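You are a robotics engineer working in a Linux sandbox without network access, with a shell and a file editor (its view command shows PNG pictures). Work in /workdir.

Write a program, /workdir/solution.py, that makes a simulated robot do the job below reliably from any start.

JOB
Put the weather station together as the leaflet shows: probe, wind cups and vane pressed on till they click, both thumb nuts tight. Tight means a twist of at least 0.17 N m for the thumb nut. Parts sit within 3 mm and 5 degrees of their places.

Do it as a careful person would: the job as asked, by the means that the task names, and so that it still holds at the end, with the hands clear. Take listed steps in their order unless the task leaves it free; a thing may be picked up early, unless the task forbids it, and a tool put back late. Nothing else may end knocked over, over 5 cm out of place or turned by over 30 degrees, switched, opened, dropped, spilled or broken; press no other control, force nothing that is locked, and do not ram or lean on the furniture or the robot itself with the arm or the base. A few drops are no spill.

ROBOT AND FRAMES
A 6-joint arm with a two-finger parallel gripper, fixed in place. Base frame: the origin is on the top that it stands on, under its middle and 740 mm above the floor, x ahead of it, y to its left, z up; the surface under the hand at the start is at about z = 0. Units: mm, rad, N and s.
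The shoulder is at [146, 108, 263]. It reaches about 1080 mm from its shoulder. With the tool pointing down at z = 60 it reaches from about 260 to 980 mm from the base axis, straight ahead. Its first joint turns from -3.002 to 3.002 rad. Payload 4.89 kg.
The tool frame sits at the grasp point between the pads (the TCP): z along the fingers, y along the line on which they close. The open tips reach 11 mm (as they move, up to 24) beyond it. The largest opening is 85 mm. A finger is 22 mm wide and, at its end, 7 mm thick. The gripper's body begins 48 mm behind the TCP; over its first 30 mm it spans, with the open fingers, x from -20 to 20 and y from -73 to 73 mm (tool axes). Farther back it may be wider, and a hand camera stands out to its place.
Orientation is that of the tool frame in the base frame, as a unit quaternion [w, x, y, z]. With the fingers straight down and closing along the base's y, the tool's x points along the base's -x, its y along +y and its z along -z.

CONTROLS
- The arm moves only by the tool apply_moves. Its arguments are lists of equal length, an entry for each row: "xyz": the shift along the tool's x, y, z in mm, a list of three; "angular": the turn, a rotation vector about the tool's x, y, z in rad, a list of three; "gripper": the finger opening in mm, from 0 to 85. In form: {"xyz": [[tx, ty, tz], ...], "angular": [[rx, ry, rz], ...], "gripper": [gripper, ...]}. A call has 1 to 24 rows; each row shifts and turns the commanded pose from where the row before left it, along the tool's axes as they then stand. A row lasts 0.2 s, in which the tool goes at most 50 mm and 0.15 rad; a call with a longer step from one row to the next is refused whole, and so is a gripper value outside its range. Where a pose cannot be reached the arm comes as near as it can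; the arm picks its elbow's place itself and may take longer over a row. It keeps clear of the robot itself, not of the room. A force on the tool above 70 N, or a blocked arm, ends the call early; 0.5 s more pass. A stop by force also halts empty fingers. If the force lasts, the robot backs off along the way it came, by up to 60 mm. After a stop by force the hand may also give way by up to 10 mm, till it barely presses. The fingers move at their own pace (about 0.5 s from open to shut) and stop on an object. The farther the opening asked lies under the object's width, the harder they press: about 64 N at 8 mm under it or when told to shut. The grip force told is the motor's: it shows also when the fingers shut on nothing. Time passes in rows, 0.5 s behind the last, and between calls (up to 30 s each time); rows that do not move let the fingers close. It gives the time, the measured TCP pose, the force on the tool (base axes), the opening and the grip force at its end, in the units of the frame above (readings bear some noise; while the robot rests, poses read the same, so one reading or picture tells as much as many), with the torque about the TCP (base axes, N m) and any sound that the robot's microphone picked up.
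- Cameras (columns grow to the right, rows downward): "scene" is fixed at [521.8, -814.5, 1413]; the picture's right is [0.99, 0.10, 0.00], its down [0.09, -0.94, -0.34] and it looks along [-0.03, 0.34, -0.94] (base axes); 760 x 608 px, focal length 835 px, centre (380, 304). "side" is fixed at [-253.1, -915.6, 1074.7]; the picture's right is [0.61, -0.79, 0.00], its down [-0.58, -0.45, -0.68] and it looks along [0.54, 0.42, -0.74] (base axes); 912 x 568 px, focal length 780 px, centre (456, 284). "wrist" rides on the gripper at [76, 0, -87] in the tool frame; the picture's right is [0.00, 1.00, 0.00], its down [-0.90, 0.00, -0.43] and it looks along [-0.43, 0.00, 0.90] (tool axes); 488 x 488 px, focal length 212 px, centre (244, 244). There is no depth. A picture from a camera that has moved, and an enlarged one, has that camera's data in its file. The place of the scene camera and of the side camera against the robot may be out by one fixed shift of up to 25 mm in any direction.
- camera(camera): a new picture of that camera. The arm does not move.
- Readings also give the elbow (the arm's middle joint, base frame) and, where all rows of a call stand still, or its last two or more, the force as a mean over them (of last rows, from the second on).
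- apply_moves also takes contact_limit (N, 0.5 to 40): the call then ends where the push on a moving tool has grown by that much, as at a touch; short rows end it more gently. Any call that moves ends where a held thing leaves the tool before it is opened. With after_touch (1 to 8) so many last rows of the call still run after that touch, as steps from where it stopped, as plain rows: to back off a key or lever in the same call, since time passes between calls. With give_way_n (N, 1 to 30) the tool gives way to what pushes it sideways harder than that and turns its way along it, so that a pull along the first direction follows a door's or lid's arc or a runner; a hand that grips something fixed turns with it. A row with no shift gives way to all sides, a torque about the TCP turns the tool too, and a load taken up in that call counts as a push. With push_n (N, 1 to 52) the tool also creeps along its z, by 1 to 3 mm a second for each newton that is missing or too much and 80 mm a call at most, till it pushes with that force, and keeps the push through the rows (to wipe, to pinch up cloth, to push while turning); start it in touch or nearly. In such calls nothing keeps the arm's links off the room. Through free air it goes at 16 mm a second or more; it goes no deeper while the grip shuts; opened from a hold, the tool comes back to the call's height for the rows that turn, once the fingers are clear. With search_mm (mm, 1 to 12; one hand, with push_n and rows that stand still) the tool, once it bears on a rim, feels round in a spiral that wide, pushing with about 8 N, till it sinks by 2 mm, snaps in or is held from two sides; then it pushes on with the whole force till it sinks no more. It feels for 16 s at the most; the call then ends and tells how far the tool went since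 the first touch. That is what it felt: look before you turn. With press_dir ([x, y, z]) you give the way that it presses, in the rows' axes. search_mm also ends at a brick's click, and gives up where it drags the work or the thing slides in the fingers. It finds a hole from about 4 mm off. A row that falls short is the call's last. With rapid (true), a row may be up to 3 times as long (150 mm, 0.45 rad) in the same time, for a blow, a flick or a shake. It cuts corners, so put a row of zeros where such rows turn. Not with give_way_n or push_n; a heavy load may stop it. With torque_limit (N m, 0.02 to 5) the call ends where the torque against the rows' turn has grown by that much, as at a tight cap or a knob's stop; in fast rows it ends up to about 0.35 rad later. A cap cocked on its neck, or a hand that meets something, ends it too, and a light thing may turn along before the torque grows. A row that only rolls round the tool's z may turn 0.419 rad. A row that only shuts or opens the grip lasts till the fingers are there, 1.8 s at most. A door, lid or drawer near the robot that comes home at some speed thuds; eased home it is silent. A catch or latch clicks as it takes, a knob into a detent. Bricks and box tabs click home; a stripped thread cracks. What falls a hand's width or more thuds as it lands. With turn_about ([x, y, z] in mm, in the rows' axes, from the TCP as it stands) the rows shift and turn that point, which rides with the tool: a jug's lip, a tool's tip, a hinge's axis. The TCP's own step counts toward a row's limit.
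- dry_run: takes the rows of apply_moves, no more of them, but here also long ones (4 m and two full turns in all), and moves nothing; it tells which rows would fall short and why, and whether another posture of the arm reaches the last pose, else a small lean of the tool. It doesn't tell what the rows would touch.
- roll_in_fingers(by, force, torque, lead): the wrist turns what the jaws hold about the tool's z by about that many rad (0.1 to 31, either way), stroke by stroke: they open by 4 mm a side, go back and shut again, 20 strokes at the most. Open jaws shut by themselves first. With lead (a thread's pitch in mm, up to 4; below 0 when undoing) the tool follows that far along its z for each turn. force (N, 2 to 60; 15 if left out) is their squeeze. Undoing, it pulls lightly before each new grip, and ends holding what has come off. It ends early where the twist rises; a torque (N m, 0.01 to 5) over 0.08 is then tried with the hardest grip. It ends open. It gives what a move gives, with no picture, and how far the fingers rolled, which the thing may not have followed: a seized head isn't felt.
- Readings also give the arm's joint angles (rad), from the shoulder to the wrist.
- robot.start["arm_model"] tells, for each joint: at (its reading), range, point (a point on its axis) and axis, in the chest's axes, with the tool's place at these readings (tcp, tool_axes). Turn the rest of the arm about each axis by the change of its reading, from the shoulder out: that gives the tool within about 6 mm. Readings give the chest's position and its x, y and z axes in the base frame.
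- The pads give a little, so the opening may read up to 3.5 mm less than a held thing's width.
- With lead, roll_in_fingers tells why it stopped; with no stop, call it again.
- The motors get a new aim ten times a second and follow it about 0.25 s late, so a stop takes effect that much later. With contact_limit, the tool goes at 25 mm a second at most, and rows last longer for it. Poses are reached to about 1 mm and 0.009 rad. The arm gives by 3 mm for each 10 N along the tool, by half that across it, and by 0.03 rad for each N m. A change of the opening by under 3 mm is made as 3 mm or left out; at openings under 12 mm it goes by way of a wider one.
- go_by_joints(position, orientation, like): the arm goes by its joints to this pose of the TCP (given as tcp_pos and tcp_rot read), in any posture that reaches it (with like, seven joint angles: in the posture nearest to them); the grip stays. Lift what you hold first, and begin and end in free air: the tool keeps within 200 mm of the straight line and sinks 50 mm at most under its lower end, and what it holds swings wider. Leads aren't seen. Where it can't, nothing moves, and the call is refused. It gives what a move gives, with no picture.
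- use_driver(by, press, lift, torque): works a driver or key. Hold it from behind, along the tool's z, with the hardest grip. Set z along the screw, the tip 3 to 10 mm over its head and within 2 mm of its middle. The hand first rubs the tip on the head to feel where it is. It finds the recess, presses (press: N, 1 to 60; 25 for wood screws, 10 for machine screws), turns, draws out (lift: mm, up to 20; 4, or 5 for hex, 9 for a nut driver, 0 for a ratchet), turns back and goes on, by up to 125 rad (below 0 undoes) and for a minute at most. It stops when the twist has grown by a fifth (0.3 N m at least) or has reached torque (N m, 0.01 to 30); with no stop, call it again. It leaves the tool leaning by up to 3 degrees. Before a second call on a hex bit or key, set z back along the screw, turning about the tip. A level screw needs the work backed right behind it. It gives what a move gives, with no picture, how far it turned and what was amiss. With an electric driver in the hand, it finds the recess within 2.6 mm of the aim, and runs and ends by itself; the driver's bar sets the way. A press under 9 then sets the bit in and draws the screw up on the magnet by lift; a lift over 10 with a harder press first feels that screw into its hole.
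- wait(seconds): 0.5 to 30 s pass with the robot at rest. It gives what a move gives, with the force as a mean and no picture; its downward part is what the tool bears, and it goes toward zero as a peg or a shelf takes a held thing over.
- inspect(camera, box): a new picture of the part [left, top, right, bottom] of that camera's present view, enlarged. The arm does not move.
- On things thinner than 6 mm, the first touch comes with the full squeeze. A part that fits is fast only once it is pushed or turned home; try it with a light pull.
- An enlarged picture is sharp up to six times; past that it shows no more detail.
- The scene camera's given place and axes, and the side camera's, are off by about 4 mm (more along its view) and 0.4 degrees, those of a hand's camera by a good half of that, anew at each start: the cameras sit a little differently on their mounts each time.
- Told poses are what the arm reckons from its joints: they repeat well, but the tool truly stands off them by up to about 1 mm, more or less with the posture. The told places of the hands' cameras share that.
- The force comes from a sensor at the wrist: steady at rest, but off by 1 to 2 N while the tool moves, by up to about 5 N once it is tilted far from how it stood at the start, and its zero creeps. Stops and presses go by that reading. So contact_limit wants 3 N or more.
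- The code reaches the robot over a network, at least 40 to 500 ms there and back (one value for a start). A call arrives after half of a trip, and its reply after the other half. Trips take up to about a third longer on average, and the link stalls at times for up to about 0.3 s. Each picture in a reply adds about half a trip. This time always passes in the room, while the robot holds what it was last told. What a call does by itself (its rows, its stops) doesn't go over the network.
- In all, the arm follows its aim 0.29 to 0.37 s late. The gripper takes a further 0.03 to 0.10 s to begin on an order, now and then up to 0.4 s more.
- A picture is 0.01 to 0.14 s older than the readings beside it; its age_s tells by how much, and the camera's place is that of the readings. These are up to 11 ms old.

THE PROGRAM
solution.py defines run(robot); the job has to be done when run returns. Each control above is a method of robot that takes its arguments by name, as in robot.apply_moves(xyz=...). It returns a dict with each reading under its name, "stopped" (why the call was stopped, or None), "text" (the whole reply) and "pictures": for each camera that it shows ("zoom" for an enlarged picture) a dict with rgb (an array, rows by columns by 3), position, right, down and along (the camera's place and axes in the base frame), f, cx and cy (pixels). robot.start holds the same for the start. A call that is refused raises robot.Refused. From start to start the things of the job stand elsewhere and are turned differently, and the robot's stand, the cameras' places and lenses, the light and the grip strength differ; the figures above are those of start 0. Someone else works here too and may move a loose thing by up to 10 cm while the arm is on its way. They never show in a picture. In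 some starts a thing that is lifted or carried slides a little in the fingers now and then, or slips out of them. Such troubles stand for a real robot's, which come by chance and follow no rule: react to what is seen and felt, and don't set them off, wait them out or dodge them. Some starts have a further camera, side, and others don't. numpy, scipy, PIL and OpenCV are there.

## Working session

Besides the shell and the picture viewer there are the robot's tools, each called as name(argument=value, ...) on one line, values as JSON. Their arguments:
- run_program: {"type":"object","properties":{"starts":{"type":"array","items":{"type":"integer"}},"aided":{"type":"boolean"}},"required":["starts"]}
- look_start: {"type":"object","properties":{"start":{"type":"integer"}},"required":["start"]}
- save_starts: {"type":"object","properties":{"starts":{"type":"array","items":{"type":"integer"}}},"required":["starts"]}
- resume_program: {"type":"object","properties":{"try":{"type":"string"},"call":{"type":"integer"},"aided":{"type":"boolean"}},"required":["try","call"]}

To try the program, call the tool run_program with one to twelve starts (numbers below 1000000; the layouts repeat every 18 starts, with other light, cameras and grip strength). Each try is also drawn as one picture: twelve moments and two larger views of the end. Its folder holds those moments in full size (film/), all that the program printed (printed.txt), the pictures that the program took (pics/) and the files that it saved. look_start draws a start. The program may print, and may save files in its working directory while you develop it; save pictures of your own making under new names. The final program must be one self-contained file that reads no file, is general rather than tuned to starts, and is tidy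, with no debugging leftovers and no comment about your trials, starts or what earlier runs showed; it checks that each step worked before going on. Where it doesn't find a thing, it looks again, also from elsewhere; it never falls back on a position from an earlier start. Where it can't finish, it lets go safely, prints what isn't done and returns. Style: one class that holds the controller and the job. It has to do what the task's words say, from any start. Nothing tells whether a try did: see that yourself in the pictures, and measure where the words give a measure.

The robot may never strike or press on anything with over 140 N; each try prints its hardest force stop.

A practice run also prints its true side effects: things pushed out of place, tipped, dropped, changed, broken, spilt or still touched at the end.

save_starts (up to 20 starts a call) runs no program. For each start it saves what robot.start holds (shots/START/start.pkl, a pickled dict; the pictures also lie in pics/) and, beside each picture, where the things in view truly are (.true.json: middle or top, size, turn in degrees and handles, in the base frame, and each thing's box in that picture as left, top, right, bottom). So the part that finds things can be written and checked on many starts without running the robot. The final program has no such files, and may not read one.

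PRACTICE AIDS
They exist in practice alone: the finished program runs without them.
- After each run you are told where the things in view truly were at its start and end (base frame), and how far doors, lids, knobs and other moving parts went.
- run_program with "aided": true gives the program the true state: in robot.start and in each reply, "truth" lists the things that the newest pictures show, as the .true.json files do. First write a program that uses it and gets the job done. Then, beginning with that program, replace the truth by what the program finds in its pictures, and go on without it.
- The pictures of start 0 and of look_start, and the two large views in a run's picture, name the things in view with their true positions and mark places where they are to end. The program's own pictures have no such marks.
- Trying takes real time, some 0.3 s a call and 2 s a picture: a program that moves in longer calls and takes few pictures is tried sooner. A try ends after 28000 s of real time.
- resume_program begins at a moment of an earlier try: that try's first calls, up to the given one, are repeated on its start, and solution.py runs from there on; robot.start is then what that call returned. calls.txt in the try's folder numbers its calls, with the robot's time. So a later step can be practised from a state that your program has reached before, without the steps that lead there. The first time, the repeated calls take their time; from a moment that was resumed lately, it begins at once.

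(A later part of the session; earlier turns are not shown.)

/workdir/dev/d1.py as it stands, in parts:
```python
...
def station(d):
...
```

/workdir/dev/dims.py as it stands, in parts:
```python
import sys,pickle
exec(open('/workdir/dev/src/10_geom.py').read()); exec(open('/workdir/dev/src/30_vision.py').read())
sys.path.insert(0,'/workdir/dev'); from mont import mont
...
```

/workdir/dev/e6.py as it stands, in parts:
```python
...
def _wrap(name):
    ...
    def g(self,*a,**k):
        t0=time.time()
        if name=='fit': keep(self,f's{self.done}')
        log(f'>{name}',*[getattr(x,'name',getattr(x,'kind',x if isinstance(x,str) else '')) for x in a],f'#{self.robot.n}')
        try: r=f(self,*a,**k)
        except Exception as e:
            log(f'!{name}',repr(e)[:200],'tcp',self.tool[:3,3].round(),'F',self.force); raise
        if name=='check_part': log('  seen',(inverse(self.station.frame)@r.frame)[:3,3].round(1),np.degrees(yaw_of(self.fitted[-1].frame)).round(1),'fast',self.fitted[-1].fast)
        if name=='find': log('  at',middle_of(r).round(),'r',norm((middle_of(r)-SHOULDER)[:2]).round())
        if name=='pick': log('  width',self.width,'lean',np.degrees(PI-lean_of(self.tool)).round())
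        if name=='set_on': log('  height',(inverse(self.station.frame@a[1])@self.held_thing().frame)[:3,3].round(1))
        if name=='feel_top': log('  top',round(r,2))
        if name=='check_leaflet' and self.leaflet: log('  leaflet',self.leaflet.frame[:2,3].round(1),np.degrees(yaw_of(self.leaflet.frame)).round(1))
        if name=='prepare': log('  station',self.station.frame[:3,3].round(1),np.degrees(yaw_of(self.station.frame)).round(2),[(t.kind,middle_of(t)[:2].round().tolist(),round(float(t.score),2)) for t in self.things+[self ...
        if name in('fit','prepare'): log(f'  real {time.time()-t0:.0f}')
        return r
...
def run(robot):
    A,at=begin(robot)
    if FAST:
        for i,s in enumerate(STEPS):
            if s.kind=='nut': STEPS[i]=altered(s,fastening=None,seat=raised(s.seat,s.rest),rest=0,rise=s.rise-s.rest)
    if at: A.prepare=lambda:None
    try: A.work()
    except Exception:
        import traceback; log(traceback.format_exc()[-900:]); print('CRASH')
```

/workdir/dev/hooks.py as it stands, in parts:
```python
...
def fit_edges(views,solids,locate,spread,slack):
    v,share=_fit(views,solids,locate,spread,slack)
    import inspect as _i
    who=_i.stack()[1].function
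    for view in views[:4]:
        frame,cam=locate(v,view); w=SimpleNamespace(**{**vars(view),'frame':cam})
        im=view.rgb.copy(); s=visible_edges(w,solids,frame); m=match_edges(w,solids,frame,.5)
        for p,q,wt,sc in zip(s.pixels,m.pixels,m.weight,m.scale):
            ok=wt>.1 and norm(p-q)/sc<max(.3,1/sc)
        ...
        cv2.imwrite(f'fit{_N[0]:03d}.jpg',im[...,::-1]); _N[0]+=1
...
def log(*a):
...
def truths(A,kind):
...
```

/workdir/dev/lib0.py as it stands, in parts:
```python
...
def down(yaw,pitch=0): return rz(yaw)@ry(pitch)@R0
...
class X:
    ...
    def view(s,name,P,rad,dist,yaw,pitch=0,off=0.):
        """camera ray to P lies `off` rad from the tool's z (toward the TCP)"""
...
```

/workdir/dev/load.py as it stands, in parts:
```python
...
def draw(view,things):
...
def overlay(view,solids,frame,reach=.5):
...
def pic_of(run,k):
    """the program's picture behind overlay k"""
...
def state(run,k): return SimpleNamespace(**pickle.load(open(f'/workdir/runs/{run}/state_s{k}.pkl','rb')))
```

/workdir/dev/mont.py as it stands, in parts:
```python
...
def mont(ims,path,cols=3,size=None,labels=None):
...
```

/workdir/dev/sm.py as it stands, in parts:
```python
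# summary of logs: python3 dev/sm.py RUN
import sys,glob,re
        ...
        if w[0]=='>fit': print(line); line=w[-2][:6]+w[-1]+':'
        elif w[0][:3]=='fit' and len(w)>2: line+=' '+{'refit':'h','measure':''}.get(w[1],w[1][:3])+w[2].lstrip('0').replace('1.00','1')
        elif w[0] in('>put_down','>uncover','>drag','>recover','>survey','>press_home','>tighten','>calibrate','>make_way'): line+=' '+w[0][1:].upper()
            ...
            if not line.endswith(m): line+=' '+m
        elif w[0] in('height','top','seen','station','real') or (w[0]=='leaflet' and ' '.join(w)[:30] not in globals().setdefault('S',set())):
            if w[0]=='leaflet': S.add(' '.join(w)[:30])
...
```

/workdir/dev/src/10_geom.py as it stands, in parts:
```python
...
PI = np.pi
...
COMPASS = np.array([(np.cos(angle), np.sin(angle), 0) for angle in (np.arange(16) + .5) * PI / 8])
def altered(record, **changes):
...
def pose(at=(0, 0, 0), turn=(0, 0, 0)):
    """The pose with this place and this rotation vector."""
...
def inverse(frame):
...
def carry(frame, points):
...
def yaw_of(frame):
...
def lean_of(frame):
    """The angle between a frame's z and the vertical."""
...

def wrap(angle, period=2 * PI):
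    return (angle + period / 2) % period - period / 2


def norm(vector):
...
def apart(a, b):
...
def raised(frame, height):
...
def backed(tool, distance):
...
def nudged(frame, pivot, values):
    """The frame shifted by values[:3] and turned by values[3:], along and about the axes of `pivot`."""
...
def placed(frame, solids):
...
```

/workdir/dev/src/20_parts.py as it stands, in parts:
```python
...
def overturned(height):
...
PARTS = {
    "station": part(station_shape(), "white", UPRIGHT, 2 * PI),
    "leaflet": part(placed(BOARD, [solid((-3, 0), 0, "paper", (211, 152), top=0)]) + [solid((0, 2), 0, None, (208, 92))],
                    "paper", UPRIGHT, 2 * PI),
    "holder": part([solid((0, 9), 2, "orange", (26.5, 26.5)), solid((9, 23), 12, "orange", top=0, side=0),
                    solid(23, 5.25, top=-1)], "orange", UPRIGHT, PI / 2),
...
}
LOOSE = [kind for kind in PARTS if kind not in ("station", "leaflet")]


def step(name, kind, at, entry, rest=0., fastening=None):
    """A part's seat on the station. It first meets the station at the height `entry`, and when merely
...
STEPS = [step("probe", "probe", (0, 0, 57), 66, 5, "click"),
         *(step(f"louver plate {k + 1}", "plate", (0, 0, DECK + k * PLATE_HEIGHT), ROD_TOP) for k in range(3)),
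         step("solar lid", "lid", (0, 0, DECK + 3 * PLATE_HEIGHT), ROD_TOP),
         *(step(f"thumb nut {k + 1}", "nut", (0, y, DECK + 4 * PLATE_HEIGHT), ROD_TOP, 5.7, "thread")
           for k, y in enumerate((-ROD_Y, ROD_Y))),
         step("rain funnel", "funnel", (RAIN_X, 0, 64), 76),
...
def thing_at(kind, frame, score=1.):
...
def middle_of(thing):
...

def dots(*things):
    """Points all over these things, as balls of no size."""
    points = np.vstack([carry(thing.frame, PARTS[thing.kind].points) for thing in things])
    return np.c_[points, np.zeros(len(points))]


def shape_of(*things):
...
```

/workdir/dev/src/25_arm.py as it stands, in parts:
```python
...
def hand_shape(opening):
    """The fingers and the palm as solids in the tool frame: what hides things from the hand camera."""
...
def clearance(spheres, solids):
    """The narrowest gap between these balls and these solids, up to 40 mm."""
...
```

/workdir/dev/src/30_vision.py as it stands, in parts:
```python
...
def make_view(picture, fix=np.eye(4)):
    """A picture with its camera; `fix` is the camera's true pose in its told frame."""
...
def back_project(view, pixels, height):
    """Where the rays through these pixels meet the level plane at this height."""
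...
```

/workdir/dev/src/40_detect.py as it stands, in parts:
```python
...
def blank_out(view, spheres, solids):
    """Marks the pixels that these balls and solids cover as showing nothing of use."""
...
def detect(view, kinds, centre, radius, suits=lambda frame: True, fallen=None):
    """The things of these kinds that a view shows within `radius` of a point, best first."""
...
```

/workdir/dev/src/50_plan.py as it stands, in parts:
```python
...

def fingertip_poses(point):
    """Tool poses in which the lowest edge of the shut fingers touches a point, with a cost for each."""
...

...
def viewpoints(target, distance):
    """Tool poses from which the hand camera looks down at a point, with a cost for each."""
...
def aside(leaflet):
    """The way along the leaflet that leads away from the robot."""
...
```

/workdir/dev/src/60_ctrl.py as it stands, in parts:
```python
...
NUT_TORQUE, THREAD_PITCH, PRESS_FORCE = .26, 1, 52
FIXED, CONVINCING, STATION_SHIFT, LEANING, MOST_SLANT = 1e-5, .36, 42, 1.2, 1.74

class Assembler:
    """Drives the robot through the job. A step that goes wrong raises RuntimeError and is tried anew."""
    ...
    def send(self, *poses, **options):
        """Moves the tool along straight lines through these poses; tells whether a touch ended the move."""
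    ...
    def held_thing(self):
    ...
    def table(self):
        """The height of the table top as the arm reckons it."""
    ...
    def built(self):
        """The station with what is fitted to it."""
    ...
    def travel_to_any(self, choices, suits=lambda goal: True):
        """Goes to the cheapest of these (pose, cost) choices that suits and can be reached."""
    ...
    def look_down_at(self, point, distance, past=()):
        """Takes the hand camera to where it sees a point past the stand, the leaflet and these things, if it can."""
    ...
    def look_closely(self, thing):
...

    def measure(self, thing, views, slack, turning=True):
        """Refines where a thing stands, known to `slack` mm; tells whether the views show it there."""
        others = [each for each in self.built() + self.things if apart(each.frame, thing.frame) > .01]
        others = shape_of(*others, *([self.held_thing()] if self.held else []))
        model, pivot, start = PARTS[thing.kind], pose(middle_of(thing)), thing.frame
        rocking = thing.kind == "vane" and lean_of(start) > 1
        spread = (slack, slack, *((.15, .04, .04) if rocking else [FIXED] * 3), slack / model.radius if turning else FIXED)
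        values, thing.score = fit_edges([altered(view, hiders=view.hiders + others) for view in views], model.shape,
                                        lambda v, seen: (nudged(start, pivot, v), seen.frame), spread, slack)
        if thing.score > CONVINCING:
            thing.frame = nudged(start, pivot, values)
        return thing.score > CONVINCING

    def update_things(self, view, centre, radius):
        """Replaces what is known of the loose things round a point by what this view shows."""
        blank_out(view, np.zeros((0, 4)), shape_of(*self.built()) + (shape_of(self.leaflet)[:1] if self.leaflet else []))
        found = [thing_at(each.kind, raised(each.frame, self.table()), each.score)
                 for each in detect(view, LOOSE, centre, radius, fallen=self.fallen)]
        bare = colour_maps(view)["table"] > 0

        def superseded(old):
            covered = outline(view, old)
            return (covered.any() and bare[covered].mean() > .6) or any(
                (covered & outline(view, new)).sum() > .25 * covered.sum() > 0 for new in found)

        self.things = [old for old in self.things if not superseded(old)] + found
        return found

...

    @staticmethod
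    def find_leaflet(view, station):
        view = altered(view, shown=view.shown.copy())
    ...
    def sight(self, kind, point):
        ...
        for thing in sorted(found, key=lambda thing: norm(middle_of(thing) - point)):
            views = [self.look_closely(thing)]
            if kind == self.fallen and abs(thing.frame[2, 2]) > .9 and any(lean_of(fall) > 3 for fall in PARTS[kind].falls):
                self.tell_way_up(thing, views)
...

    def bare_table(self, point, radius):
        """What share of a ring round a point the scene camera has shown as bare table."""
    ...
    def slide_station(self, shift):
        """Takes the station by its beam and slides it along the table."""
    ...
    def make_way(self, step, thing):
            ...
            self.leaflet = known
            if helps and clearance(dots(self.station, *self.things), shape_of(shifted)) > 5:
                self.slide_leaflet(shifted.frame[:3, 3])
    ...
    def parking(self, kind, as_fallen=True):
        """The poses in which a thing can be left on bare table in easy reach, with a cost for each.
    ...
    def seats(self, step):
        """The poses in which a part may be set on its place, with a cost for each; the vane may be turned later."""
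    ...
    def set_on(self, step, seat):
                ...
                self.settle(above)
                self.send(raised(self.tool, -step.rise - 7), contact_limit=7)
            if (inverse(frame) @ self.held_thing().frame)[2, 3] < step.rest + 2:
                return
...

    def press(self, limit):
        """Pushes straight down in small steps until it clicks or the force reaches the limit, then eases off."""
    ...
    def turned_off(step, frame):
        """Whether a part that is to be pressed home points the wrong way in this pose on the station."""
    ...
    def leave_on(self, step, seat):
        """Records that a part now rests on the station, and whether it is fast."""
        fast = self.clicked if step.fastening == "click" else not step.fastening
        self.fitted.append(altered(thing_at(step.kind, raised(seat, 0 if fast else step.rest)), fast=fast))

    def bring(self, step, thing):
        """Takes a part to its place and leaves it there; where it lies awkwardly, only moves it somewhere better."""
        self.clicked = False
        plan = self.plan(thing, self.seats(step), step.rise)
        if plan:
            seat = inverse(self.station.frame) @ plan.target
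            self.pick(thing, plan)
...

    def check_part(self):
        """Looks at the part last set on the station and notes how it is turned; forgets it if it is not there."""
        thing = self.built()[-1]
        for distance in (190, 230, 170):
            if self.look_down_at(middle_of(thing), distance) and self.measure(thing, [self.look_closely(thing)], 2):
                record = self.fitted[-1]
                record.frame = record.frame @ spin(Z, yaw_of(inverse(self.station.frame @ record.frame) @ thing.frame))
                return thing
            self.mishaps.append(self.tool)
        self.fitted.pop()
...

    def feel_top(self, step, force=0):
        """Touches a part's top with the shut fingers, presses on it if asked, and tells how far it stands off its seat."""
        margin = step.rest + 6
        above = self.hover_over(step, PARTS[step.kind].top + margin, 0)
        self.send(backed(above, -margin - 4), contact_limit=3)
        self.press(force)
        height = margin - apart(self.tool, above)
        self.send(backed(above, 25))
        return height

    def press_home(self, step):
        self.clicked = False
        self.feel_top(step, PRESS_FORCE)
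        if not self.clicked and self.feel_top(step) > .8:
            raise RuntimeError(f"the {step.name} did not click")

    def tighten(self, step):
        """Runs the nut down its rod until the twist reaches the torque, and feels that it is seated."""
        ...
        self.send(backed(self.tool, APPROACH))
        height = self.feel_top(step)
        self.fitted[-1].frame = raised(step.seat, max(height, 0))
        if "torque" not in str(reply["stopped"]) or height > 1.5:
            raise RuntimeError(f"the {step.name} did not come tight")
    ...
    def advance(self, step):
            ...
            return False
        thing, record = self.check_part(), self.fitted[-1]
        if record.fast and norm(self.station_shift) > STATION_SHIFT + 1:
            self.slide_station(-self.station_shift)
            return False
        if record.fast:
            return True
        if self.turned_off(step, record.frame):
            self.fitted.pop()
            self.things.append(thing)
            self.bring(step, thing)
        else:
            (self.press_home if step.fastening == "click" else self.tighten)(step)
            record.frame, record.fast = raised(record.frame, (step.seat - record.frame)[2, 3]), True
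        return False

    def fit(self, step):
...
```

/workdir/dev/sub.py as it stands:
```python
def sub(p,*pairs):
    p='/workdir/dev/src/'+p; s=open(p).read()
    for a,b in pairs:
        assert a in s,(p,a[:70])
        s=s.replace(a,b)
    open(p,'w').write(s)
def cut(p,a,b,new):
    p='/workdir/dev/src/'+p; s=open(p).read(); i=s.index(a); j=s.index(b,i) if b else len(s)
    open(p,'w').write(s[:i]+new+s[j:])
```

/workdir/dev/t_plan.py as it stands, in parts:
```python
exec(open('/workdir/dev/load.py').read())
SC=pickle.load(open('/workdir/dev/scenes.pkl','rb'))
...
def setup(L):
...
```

View /workdir/dev/view/a.png

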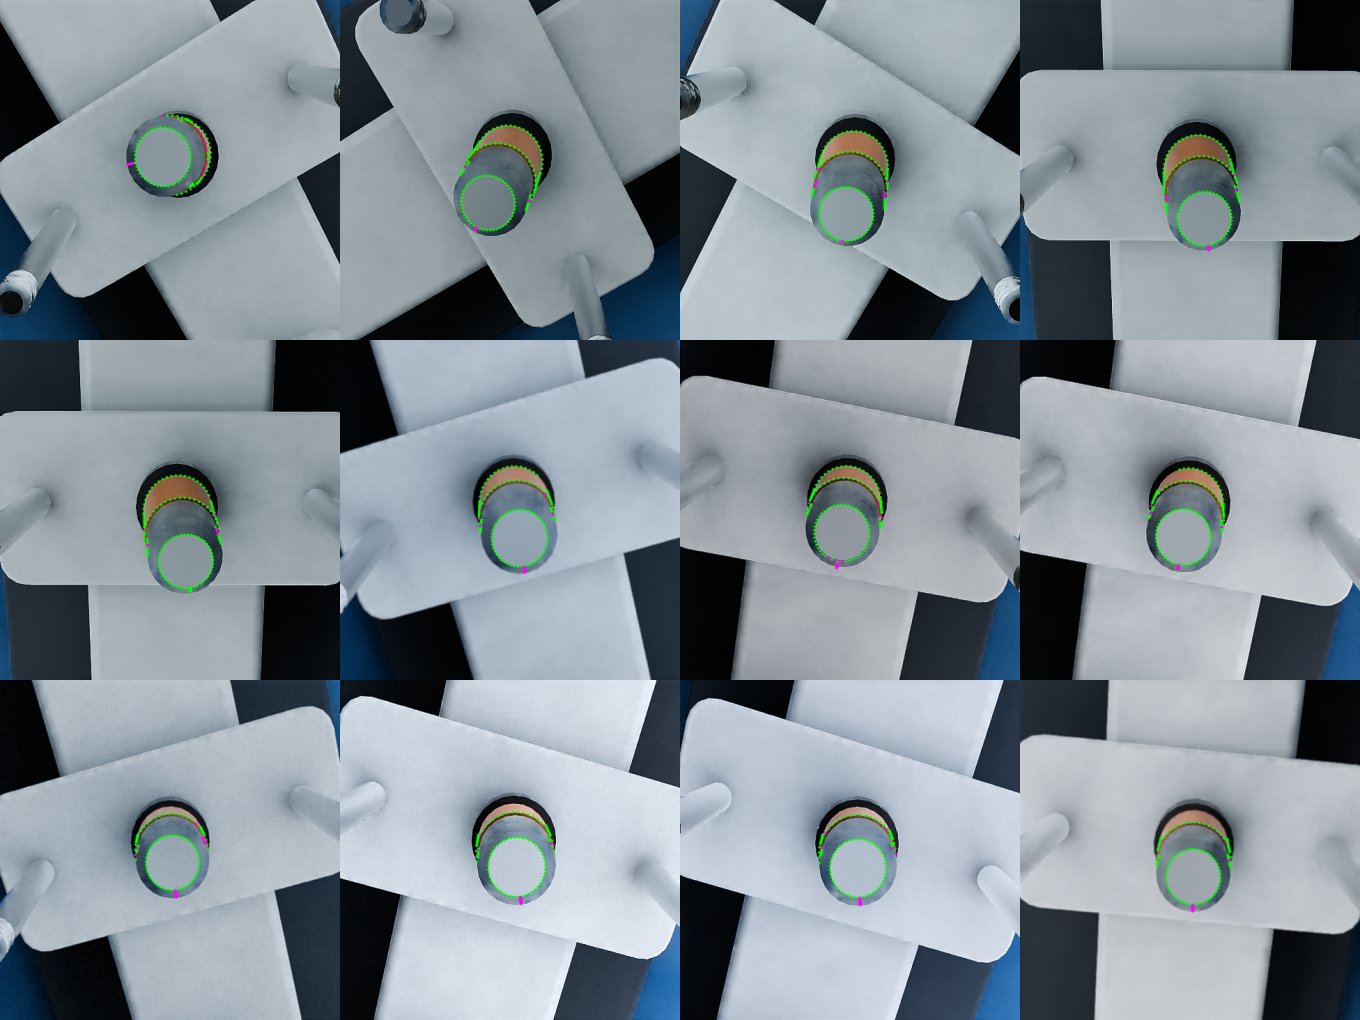

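```bash
cd /workdir; python3 - <<'E'
exec(open('/workdir/dev/sub.py').read())
cut('60_ctrl.py','    def measure(self, thing, views','    def update_things(','''    def measure(self, thing, views, slack, turning=True):
        """Refines where a thing stands, known to `slack` mm; tells whether the views show it there."""
        others = [each for each in self.built() + self.things if apart(each.frame, thing.frame) > .01]
        others = shape_of(*others, *([self.held_thing()] if self.held else []))
        model, pivot, start = PARTS[thing.kind], pose(middle_of(thing)), thing.frame
        spread = (slack, slack, FIXED, FIXED, FIXED)
        if thing.kind == "vane" and lean_of(start) > 1:
            spread = (slack, slack, .15, .04, .04)
        elif askew(start):
            pivot, spread = pose(start[:3, 3]), slack * np.array([.5, .5, .5, .025, .025])
        values, thing.score = fit_edges([altered(view, hiders=view.hiders + others) for view in views], model.shape,
                                        lambda v, seen: (nudged(start, pivot, v), seen.frame),
                                        (*spread, slack / model.radius if turning else FIXED), slack)
        if thing.score > CONVINCING:
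            thing.frame = nudged(start, pivot, values)
        return thing.score > CONVINCING

    def measure_among(self, thing, views, starts, slack):
        """Measures a thing from each of these (pose, bonus) starts and keeps the best; tells whether that convinces."""
        results = []
        for thing.frame, bonus in starts:
            self.measure(thing, views, slack)
            results.append((thing.score + bonus, thing.score, thing.frame))
        _, thing.score, thing.frame = max(results, key=lambda result: result[0])
        return thing.score > CONVINCING

''')
cut('60_ctrl.py','''            views = [self.look_closely(thing)]
            if kind == self.fallen''','    def bare_table(','''            views, starts = [self.look_closely(thing)], [(thing.frame, 0)]
            if kind == self.fallen and abs(thing.frame[2, 2]) > .9:
                if self.travel_to_any(each for each in viewpoints(middle_of(thing), 210) if lean_of(each[0]) < PI - .45):
                    views.append(self.look_closely(thing))
                starts = landings(thing, self.table())
            if self.measure_among(thing, views, starts, 3):
                return thing
        return None

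''')
sub('60_ctrl.py',
('''                self.send(raised(self.tool, -step.rise - 7), contact_limit=7)
''','''                stop = step.rest - 1.5 if step.fastening == "click" else -4
                self.send(raised(self.tool, stop - step.rise - 3), contact_limit=7)
'''),
('''            self.clicked = False
            if step.fastening == "click" and not self.turned_off(step, seat):
                self.press(26)
''',''),
('''        self.clicked = False
        plan = self.plan(thing, self.seats(step), step.rise)
        if plan:
''','''        if plan := self.plan(thing, self.seats(step), step.rise):
'''),
('''        fast = self.clicked if step.fastening == "click" else not step.fastening
        self.fitted.append(altered(thing_at(step.kind, raised(seat, 0 if fast else step.rest)), fast=fast))
''','''        self.fitted.append(altered(thing_at(step.kind, raised(seat, step.rest)), fast=not step.fastening))
'''),
('''        """Records that a part now rests on the station, and whether it is fast."""''','''        """Records that a part now rests on the station."""'''),
('''    def check_part(self):''','''    def check_part(self, step):'''),
('''        thing = self.built()[-1]
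        for distance in (190, 230, 170):
            if self.look_down_at(middle_of(thing), distance) and self.measure(thing, [self.look_closely(thing)], 2):
''','''        for distance in (190, 230, 170):
            thing = self.built()[-1]
            starts = [(thing.frame @ pose(turn=lean), 0) for lean in (SOCKET_PLAY if step.kind == "probe" else [0 * X])]
            if self.look_down_at(middle_of(thing), distance) and self.measure_among(
                    thing, [self.look_closely(thing)], starts, 1.2 if step.kind == "probe" else 2):
'''),
('''    def feel_top(self, step, force=0):
        """Touches a part's top with the shut fingers, presses on it if asked, and tells how far it stands off its seat."""
''','''    def feel_top(self, step):
        """Touches a part's top with the shut fingers and tells how far it stands off its seat."""
'''),
('''        self.press(force)
        height = margin - apart(self.tool, above)
        self.send(backed(above, 25))
        return height

    def press_home(self, step):
        self.clicked = False
        self.feel_top(step, PRESS_FORCE)
        if not self.clicked and self.feel_top(step) > .8:
            raise RuntimeError(f"the {step.name} did not click")
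''','''        return margin - apart(self.tool, above)

    def press_home(self, step, thing):
        """Pushes a part down in small steps until it clicks, drawing its top back on the way if it leans."""
        self.feel_top(step)
        self.clicked, start, unloaded, depth = False, self.tool, self.force, 0
        back = -thing.frame[:3, 2] * (1, 1, 0) * PARTS[step.kind].top
        with suppress(RuntimeError):
            while not self.clicked and depth < 36 and norm(self.force - unloaded) < PRESS_FORCE:
                depth += 2
                self.send(*[pose(back / 2 * (depth in (4, 6)) - 2 * Z) @ self.tool] * 2)
        self.send(raised(self.tool, depth - (start - self.tool)[2, 3] + 12))
        if not self.clicked and self.feel_top(step) > .8:
            raise RuntimeError(f"the {step.name} did not click")
        self.send(backed(self.tool, 25))
'''),
('''        height = self.feel_top(step)
        self.fitted[-1].frame''','''        height = self.feel_top(step)
        self.send(backed(self.tool, 25))
        self.fitted[-1].frame'''),
('''self.check_part(), self.fitted[-1]
        if record.fast and norm(self.station_shift) > STATION_SHIFT + 1:
            self.slide_station(-self.station_shift)
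            return False
        if record.fast:
            return True
        if self.turned_off(step, record.frame):
            self.fitted.pop()
            self.things.append(thing)
            self.bring(step, thing)
        else:
            (self.press_home if step.fastening == "click" else self.tighten)(step)
            record.frame, record.fast = raised(record.frame, (step.seat - record.frame)[2, 3]), True
        return False
''','''self.check_part(step), self.fitted[-1]
        if self.turned_off(step, record.frame) and not record.fast:
            self.fitted.pop()
            self.things.append(thing)
            self.bring(step, thing)
        elif not record.fast or lean_of(thing.frame) > MOST_LEAN:
            if step.fastening == "click":
                self.press_home(step, thing)
            else:
                self.tighten(step)
            record.frame, record.fast = raised(record.frame, (step.seat - record.frame)[2, 3]), True
        elif norm(self.station_shift) > STATION_SHIFT + 1:
            self.slide_station(-self.station_shift)
        else:
            return True
        return False
'''),
('''FIXED, CONVINCING,''','''MOST_LEAN, SOCKET_PLAY = .055, np.vstack([COMPASS[::4] * .02, COMPASS[::2] * .05, COMPASS * .085, COMPASS * .12])
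FIXED, CONVINCING,'''))
cut('60_ctrl.py','    def press(self, limit):','    @staticmethod\n    def turned_off','')
sub('10_geom.py',('''def wrap(angle''','''def askew(frame):
    """Whether a frame is tipped somewhat, from upright or from upside down."""
    return .5 < abs(frame[2, 2]) < .9999


def wrap(angle'''))
sub('50_plan.py',('''def fingertip_poses(point):''','''def landings(thing, table):
    """The poses, with a bonus for the likelier, in which a fallen thing may lie: either way up, level or propped up."""
    model, starts = PARTS[thing.kind], []
    flips = [np.eye(4)] + [overturned(model.top) for fall in model.falls if lean_of(fall) > 3]
    for flip, lean in product(flips, (0 * X, X * .12, X * -.12, X * .25, X * -.25, Y * .25, Y * -.25, Y * .5, Y * -.5)):
        frame = thing.frame @ flip @ pose(turn=lean)
        if lean.any():
            frame = raised(frame, table - carry(frame, model.hulls)[..., 2].min())
        starts.append((frame, .05 * frame[2, 2] - .12 * lean.any()))
    return starts


def fingertip_poses(point):'''))
E
sed -n '/def sight/,/def bare_table/p' dev/src/60_ctrl.py; grep -n "clicked" dev/src/60_ctrl.py
```

```text
    def sight(self, kind, point):
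        """Looks round a point from above; returns the thing of this kind that lies nearest to it, if any."""
        if not self.look_down_at(np.append(point[:2], 8), 270, [self.station]):
            return None
        self.set_fingers(WIDE_OPEN)
        view = self.look()
        found = [thing for thing in self.update_things(view, point, 190) if thing.kind == kind]
        for thing in sorted(found, key=lambda thing: norm(middle_of(thing) - point)):
            views, starts = [self.look_closely(thing)], [(thing.frame, 0)]
            if kind == self.fallen and abs(thing.frame[2, 2]) > .9:
                if self.travel_to_any(each for each in viewpoints(middle_of(thing), 210) if lean_of(each[0]) < PI - .45):
                    views.append(self.look_closely(thing))
                starts = landings(thing, self.table())
            if self.measure_among(thing, views, starts, 3):
                return thing
        return None

    def bare_table(self, point, radius):
17:        self.clicked = self.leaflet_measured = self.sparing_leaflet = False
33:        self.clicked |= any(sound in str(reply.get("heard")) for sound in ("snap", "click"))
737:        self.clicked, start, unloaded, depth = False, self.tool, self.force, 0
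740:            while not self.clicked and depth < 36 and norm(self.force - unloaded) < PRESS_FORCE:
744:        if not self.clicked and self.feel_top(step) > .8:
```

```bash
cd /workdir; python3 - <<'E'
exec(open('/workdir/dev/sub.py').read())
sub('60_ctrl.py',
('''        for thing.frame, bonus in starts:
''','''        for start, bonus in starts:
            thing.frame = start
'''),
('self.feel_top(step) > .8:','self.feel_top(step) > step.rest / 2:'),
('fast=not step.fastening))','fast=not step.fastening, tries=0))'),
('lean_of(thing.frame) > MOST_LEAN:','lean_of(thing.frame) > MOST_LEAN[min(record.tries, 2)]:\n            record.tries += 1'),
('MOST_LEAN, SOCKET_PLAY = .055, ','MOST_LEAN = (.05, .05, .075)\nSOCKET_PLAY = '))
E
cat > /tmp/q.py <<'E'
import sys; sys.argv=['x','[]']
exec(open('/workdir/dev/t_plan.py').read())
d=pickle.load(open('/workdir/runs/034_start154/state_s9.pkl','rb'))
A=setup(10); tv=[t for t in A.things if t.kind=='vane'][0]
vars(A).update(d)
print([(t.kind,middle_of(t).round()) for t in A.things]); print(A.leaflet.frame[:3,3],aside(A.leaflet))
t=[t for t in A.things if t.kind=='vane'][0]; t.frame=tv.frame
known=A.leaflet
for far in (0,50,90,130):
    A.leaflet=altered(known, frame=pose(aside(known) * far) @ known.frame)
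    print(far,bool(A.plan(t,A.seats(STEPS[9]),STEPS[9].rise)),bool(A.plan(t,A.parking('vane'),0)),clearance(dots(A.station,*A.things),shape_of(A.leaflet)))
E
python3 /tmp/q.py
```

```text
[('plate', array([381., 372.,   9.])), ('funnel', array([105.,  23.,  31.])), ('plate', array([212., 169.,   9.])), ('holder', array([358.,  -5.,  12.])), ('funnel', array([ 624., -114.,   31.])), ('vane', array([881., 547.,  15.]))]
[2.82968003e+02 3.55290258e+02 9.31112319e-07] [ 5.67193913e-01  8.23584279e-01 -4.17811932e-07]
0 False False -1.4918654908531437
50 True True -1.004888924723872
90 True True -1.004888924723872
130 True True -1.0048889247238577
```

```bash
cd /workdir; python3 - <<'E'
exec(open('/workdir/dev/sub.py').read())
sub('60_ctrl.py',
('clearance(dots(self.station, *self.things), shape_of(shifted)) > 5','clearance(dots(self.station), shape_of(shifted)) > 5'),
('''        found = [thing_at(each.kind, raised(each.frame, self.table()), each.score)
                 for each in detect(view, LOOSE, centre, radius, fallen=self.fallen)]
''','''        kinds = sorted({"holder", *(step.kind for step in STEPS[self.done:])})
        found = [thing_at(each.kind, raised(each.frame, self.table()), each.score)
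                 for each in detect(view, kinds, centre, radius, fallen=self.fallen)]
'''),
('if not superseded(old)] + found','if old.kind in kinds and not superseded(old)] + found'))
sub('20_parts.py',('''LOOSE = [kind for kind in PARTS if kind not in ("station", "leaflet")]
''',''),
('''def dots(*things):
    """Points all over these things, as balls of no size."""
    points = np.vstack([carry(thing.frame, PARTS[thing.kind].points) for thing in things])
''','''def dots(thing):
    """Points all over a thing, as balls of no size."""
    points = carry(thing.frame, PARTS[thing.kind].points)
'''))
s=open('dev/load.py').read()+"\nLOOSE=[k for k in PARTS if k not in('station','leaflet')]\n"; open('dev/load.py','w').write(s)
s=open('dev/e6.py').read()
s=s.replace("np.degrees(yaw_of(self.fitted[-1].frame)).round(1),'fast'","np.degrees(yaw_of(self.fitted[-1].frame)).round(1),*(['lean',np.degrees(lean_of(r.frame)).round(1),[t[2] for t in truths(self,'probe')]] if r.kind=='probe' else []),'fast'")
s=s.replace("""print('CRASH')""","""print('CRASH')
    if 'truth' in robot.start:
        A.robot.camera(camera='scene'); T=A.robot.last['truth']; T=T['things'] if isinstance(T,dict) else T
        log('TRUTH',[(t['name'].split()[-1],t['tilt']) for t in T if t['tilt']])""")
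open('dev/e6.py','w').write(s)
s=open('dev/hooks.py').read()
s=s.replace("    for view in views[:4]:\n","    if _i.stack()[2].function=='measure_among' and len(_i.stack()[2].frame.f_locals['starts'])>1 and who=='measure': return v,share\n    for view in views[:4]:\n")
s+='''
_among=Assembler.measure_among
def measure_among(self,thing,views,starts,slack):
    ok=_among(self,thing,views,starts,slack)
    if len(starts)>1:
        def among(): fit_edges([altered(v,hiders=v.hiders+shape_of(*[b for b in self.built() if apart(b.frame,thing.frame)>4])) for v in views],PARTS[thing.kind].shape,lambda v,seen:(thing.frame,seen.frame),(FIXED,)*3,1)
        among(); log('  among',round(thing.score,2),'lean',np.degrees(lean_of(thing.frame)).round(1))
    return ok
Assembler.measure_among=measure_among
'''
open('dev/hooks.py','w').write(s)
s=open('dev/sm.py').read()
s=s.replace("elif w[0] in('height',","elif w[0] in('TRUTH','among','height',").replace("elif w[0][:3]=='fit' and len(w)>2:","elif w[0][:3]=='fit' and len(w)>2 and w[1]=='among': line+=' f'+w[0][3:]\n        elif w[0][:3]=='fit' and len(w)>2:")
open('dev/sm.py','w').write(s)
E
cat > /tmp/q.py <<'E'
exec(open('/workdir/dev/load.py').read())
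ims=[]
for run,sk,wide,ks,kind in (('034_start154',1,None,(29,30),'plate'),('034_start154',4,None,(258,259),'lid'),('034_start127',3,None,(60,61),'plate')):
    S=state(run,sk); A=Assembler.__new__(Assembler); vars(A).update(vars(S)); A.things=[]; A.fallen=kind
    ps=[pic_of(run,k) for k in ks]; views=[make_view(p,S.fixes['wrist']) for p in ps]
    d=f'/workdir/runs/{run}'; fs=sorted(glob.glob(d+'/pics/*.png'))
    i=[k for k,f in enumerate(fs) if json.load(open(f[:-4]+'.json'))['position']==ps[0]['position'] and 'wrist' in f][0]
    p=json.load(open(fs[i][:-4]+'.json')); p['rgb']=cv2.imread(fs[i])[...,::-1].copy(); W=make_view(p,S.fixes['wrist'])
    W.hiders=placed(W.told@inverse(S.mount),hand_shape(85)); blank_out(W,np.zeros((0,4)),W.hiders)
    pt=back_project(views[0],np.array(views[0].rgb.shape[:2])/2,8)
    found=[t for t in A.update_things(W,pt,190) if t.kind==kind]; print(run,fs[i][-14:],[(middle_of(t).round(),round(float(t.score),2),np.degrees(yaw_of(t.frame)).round()) for t in found])
    ims.append(draw(W,found))
    t=min(found,key=lambda t:norm(middle_of(t)-pt)); t0=time.time()
    print(A.measure_among(t,views,landings(t,A.table()),3),round(t.score,2),np.degrees(lean_of(t.frame)).round(1),middle_of(t).round(1),round(time.time()-t0,1))
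    ims+=[overlay(v,PARTS[kind].shape,t.frame) for v in views]
mont(ims,'/workdir/dev/view/a.png',3,400)
E
python3 /tmp/q.py
```

```text
034_start154 /162_wrist.png [(array([ 486., -168.,    9.]), 0.6, np.float64(174.0)), (array([ 454., -100.,    9.]), 0.51, np.float64(35.0))]
True 0.93 12.0 [ 486.2 -170.1   19.8] 1.2
034_start154 /530_wrist.png [(array([579.,  -2.,   9.]), 0.72, np.float64(48.0))]
True 0.95 6.7 [578.   -1.9  16. ] 1.3
034_start127 /273_wrist.png [(array([ 646., -263.,    8.]), 0.48, np.float64(5.0))]
True 0.37 19.1 [ 645.8 -258.7   11. ] 1.0
```

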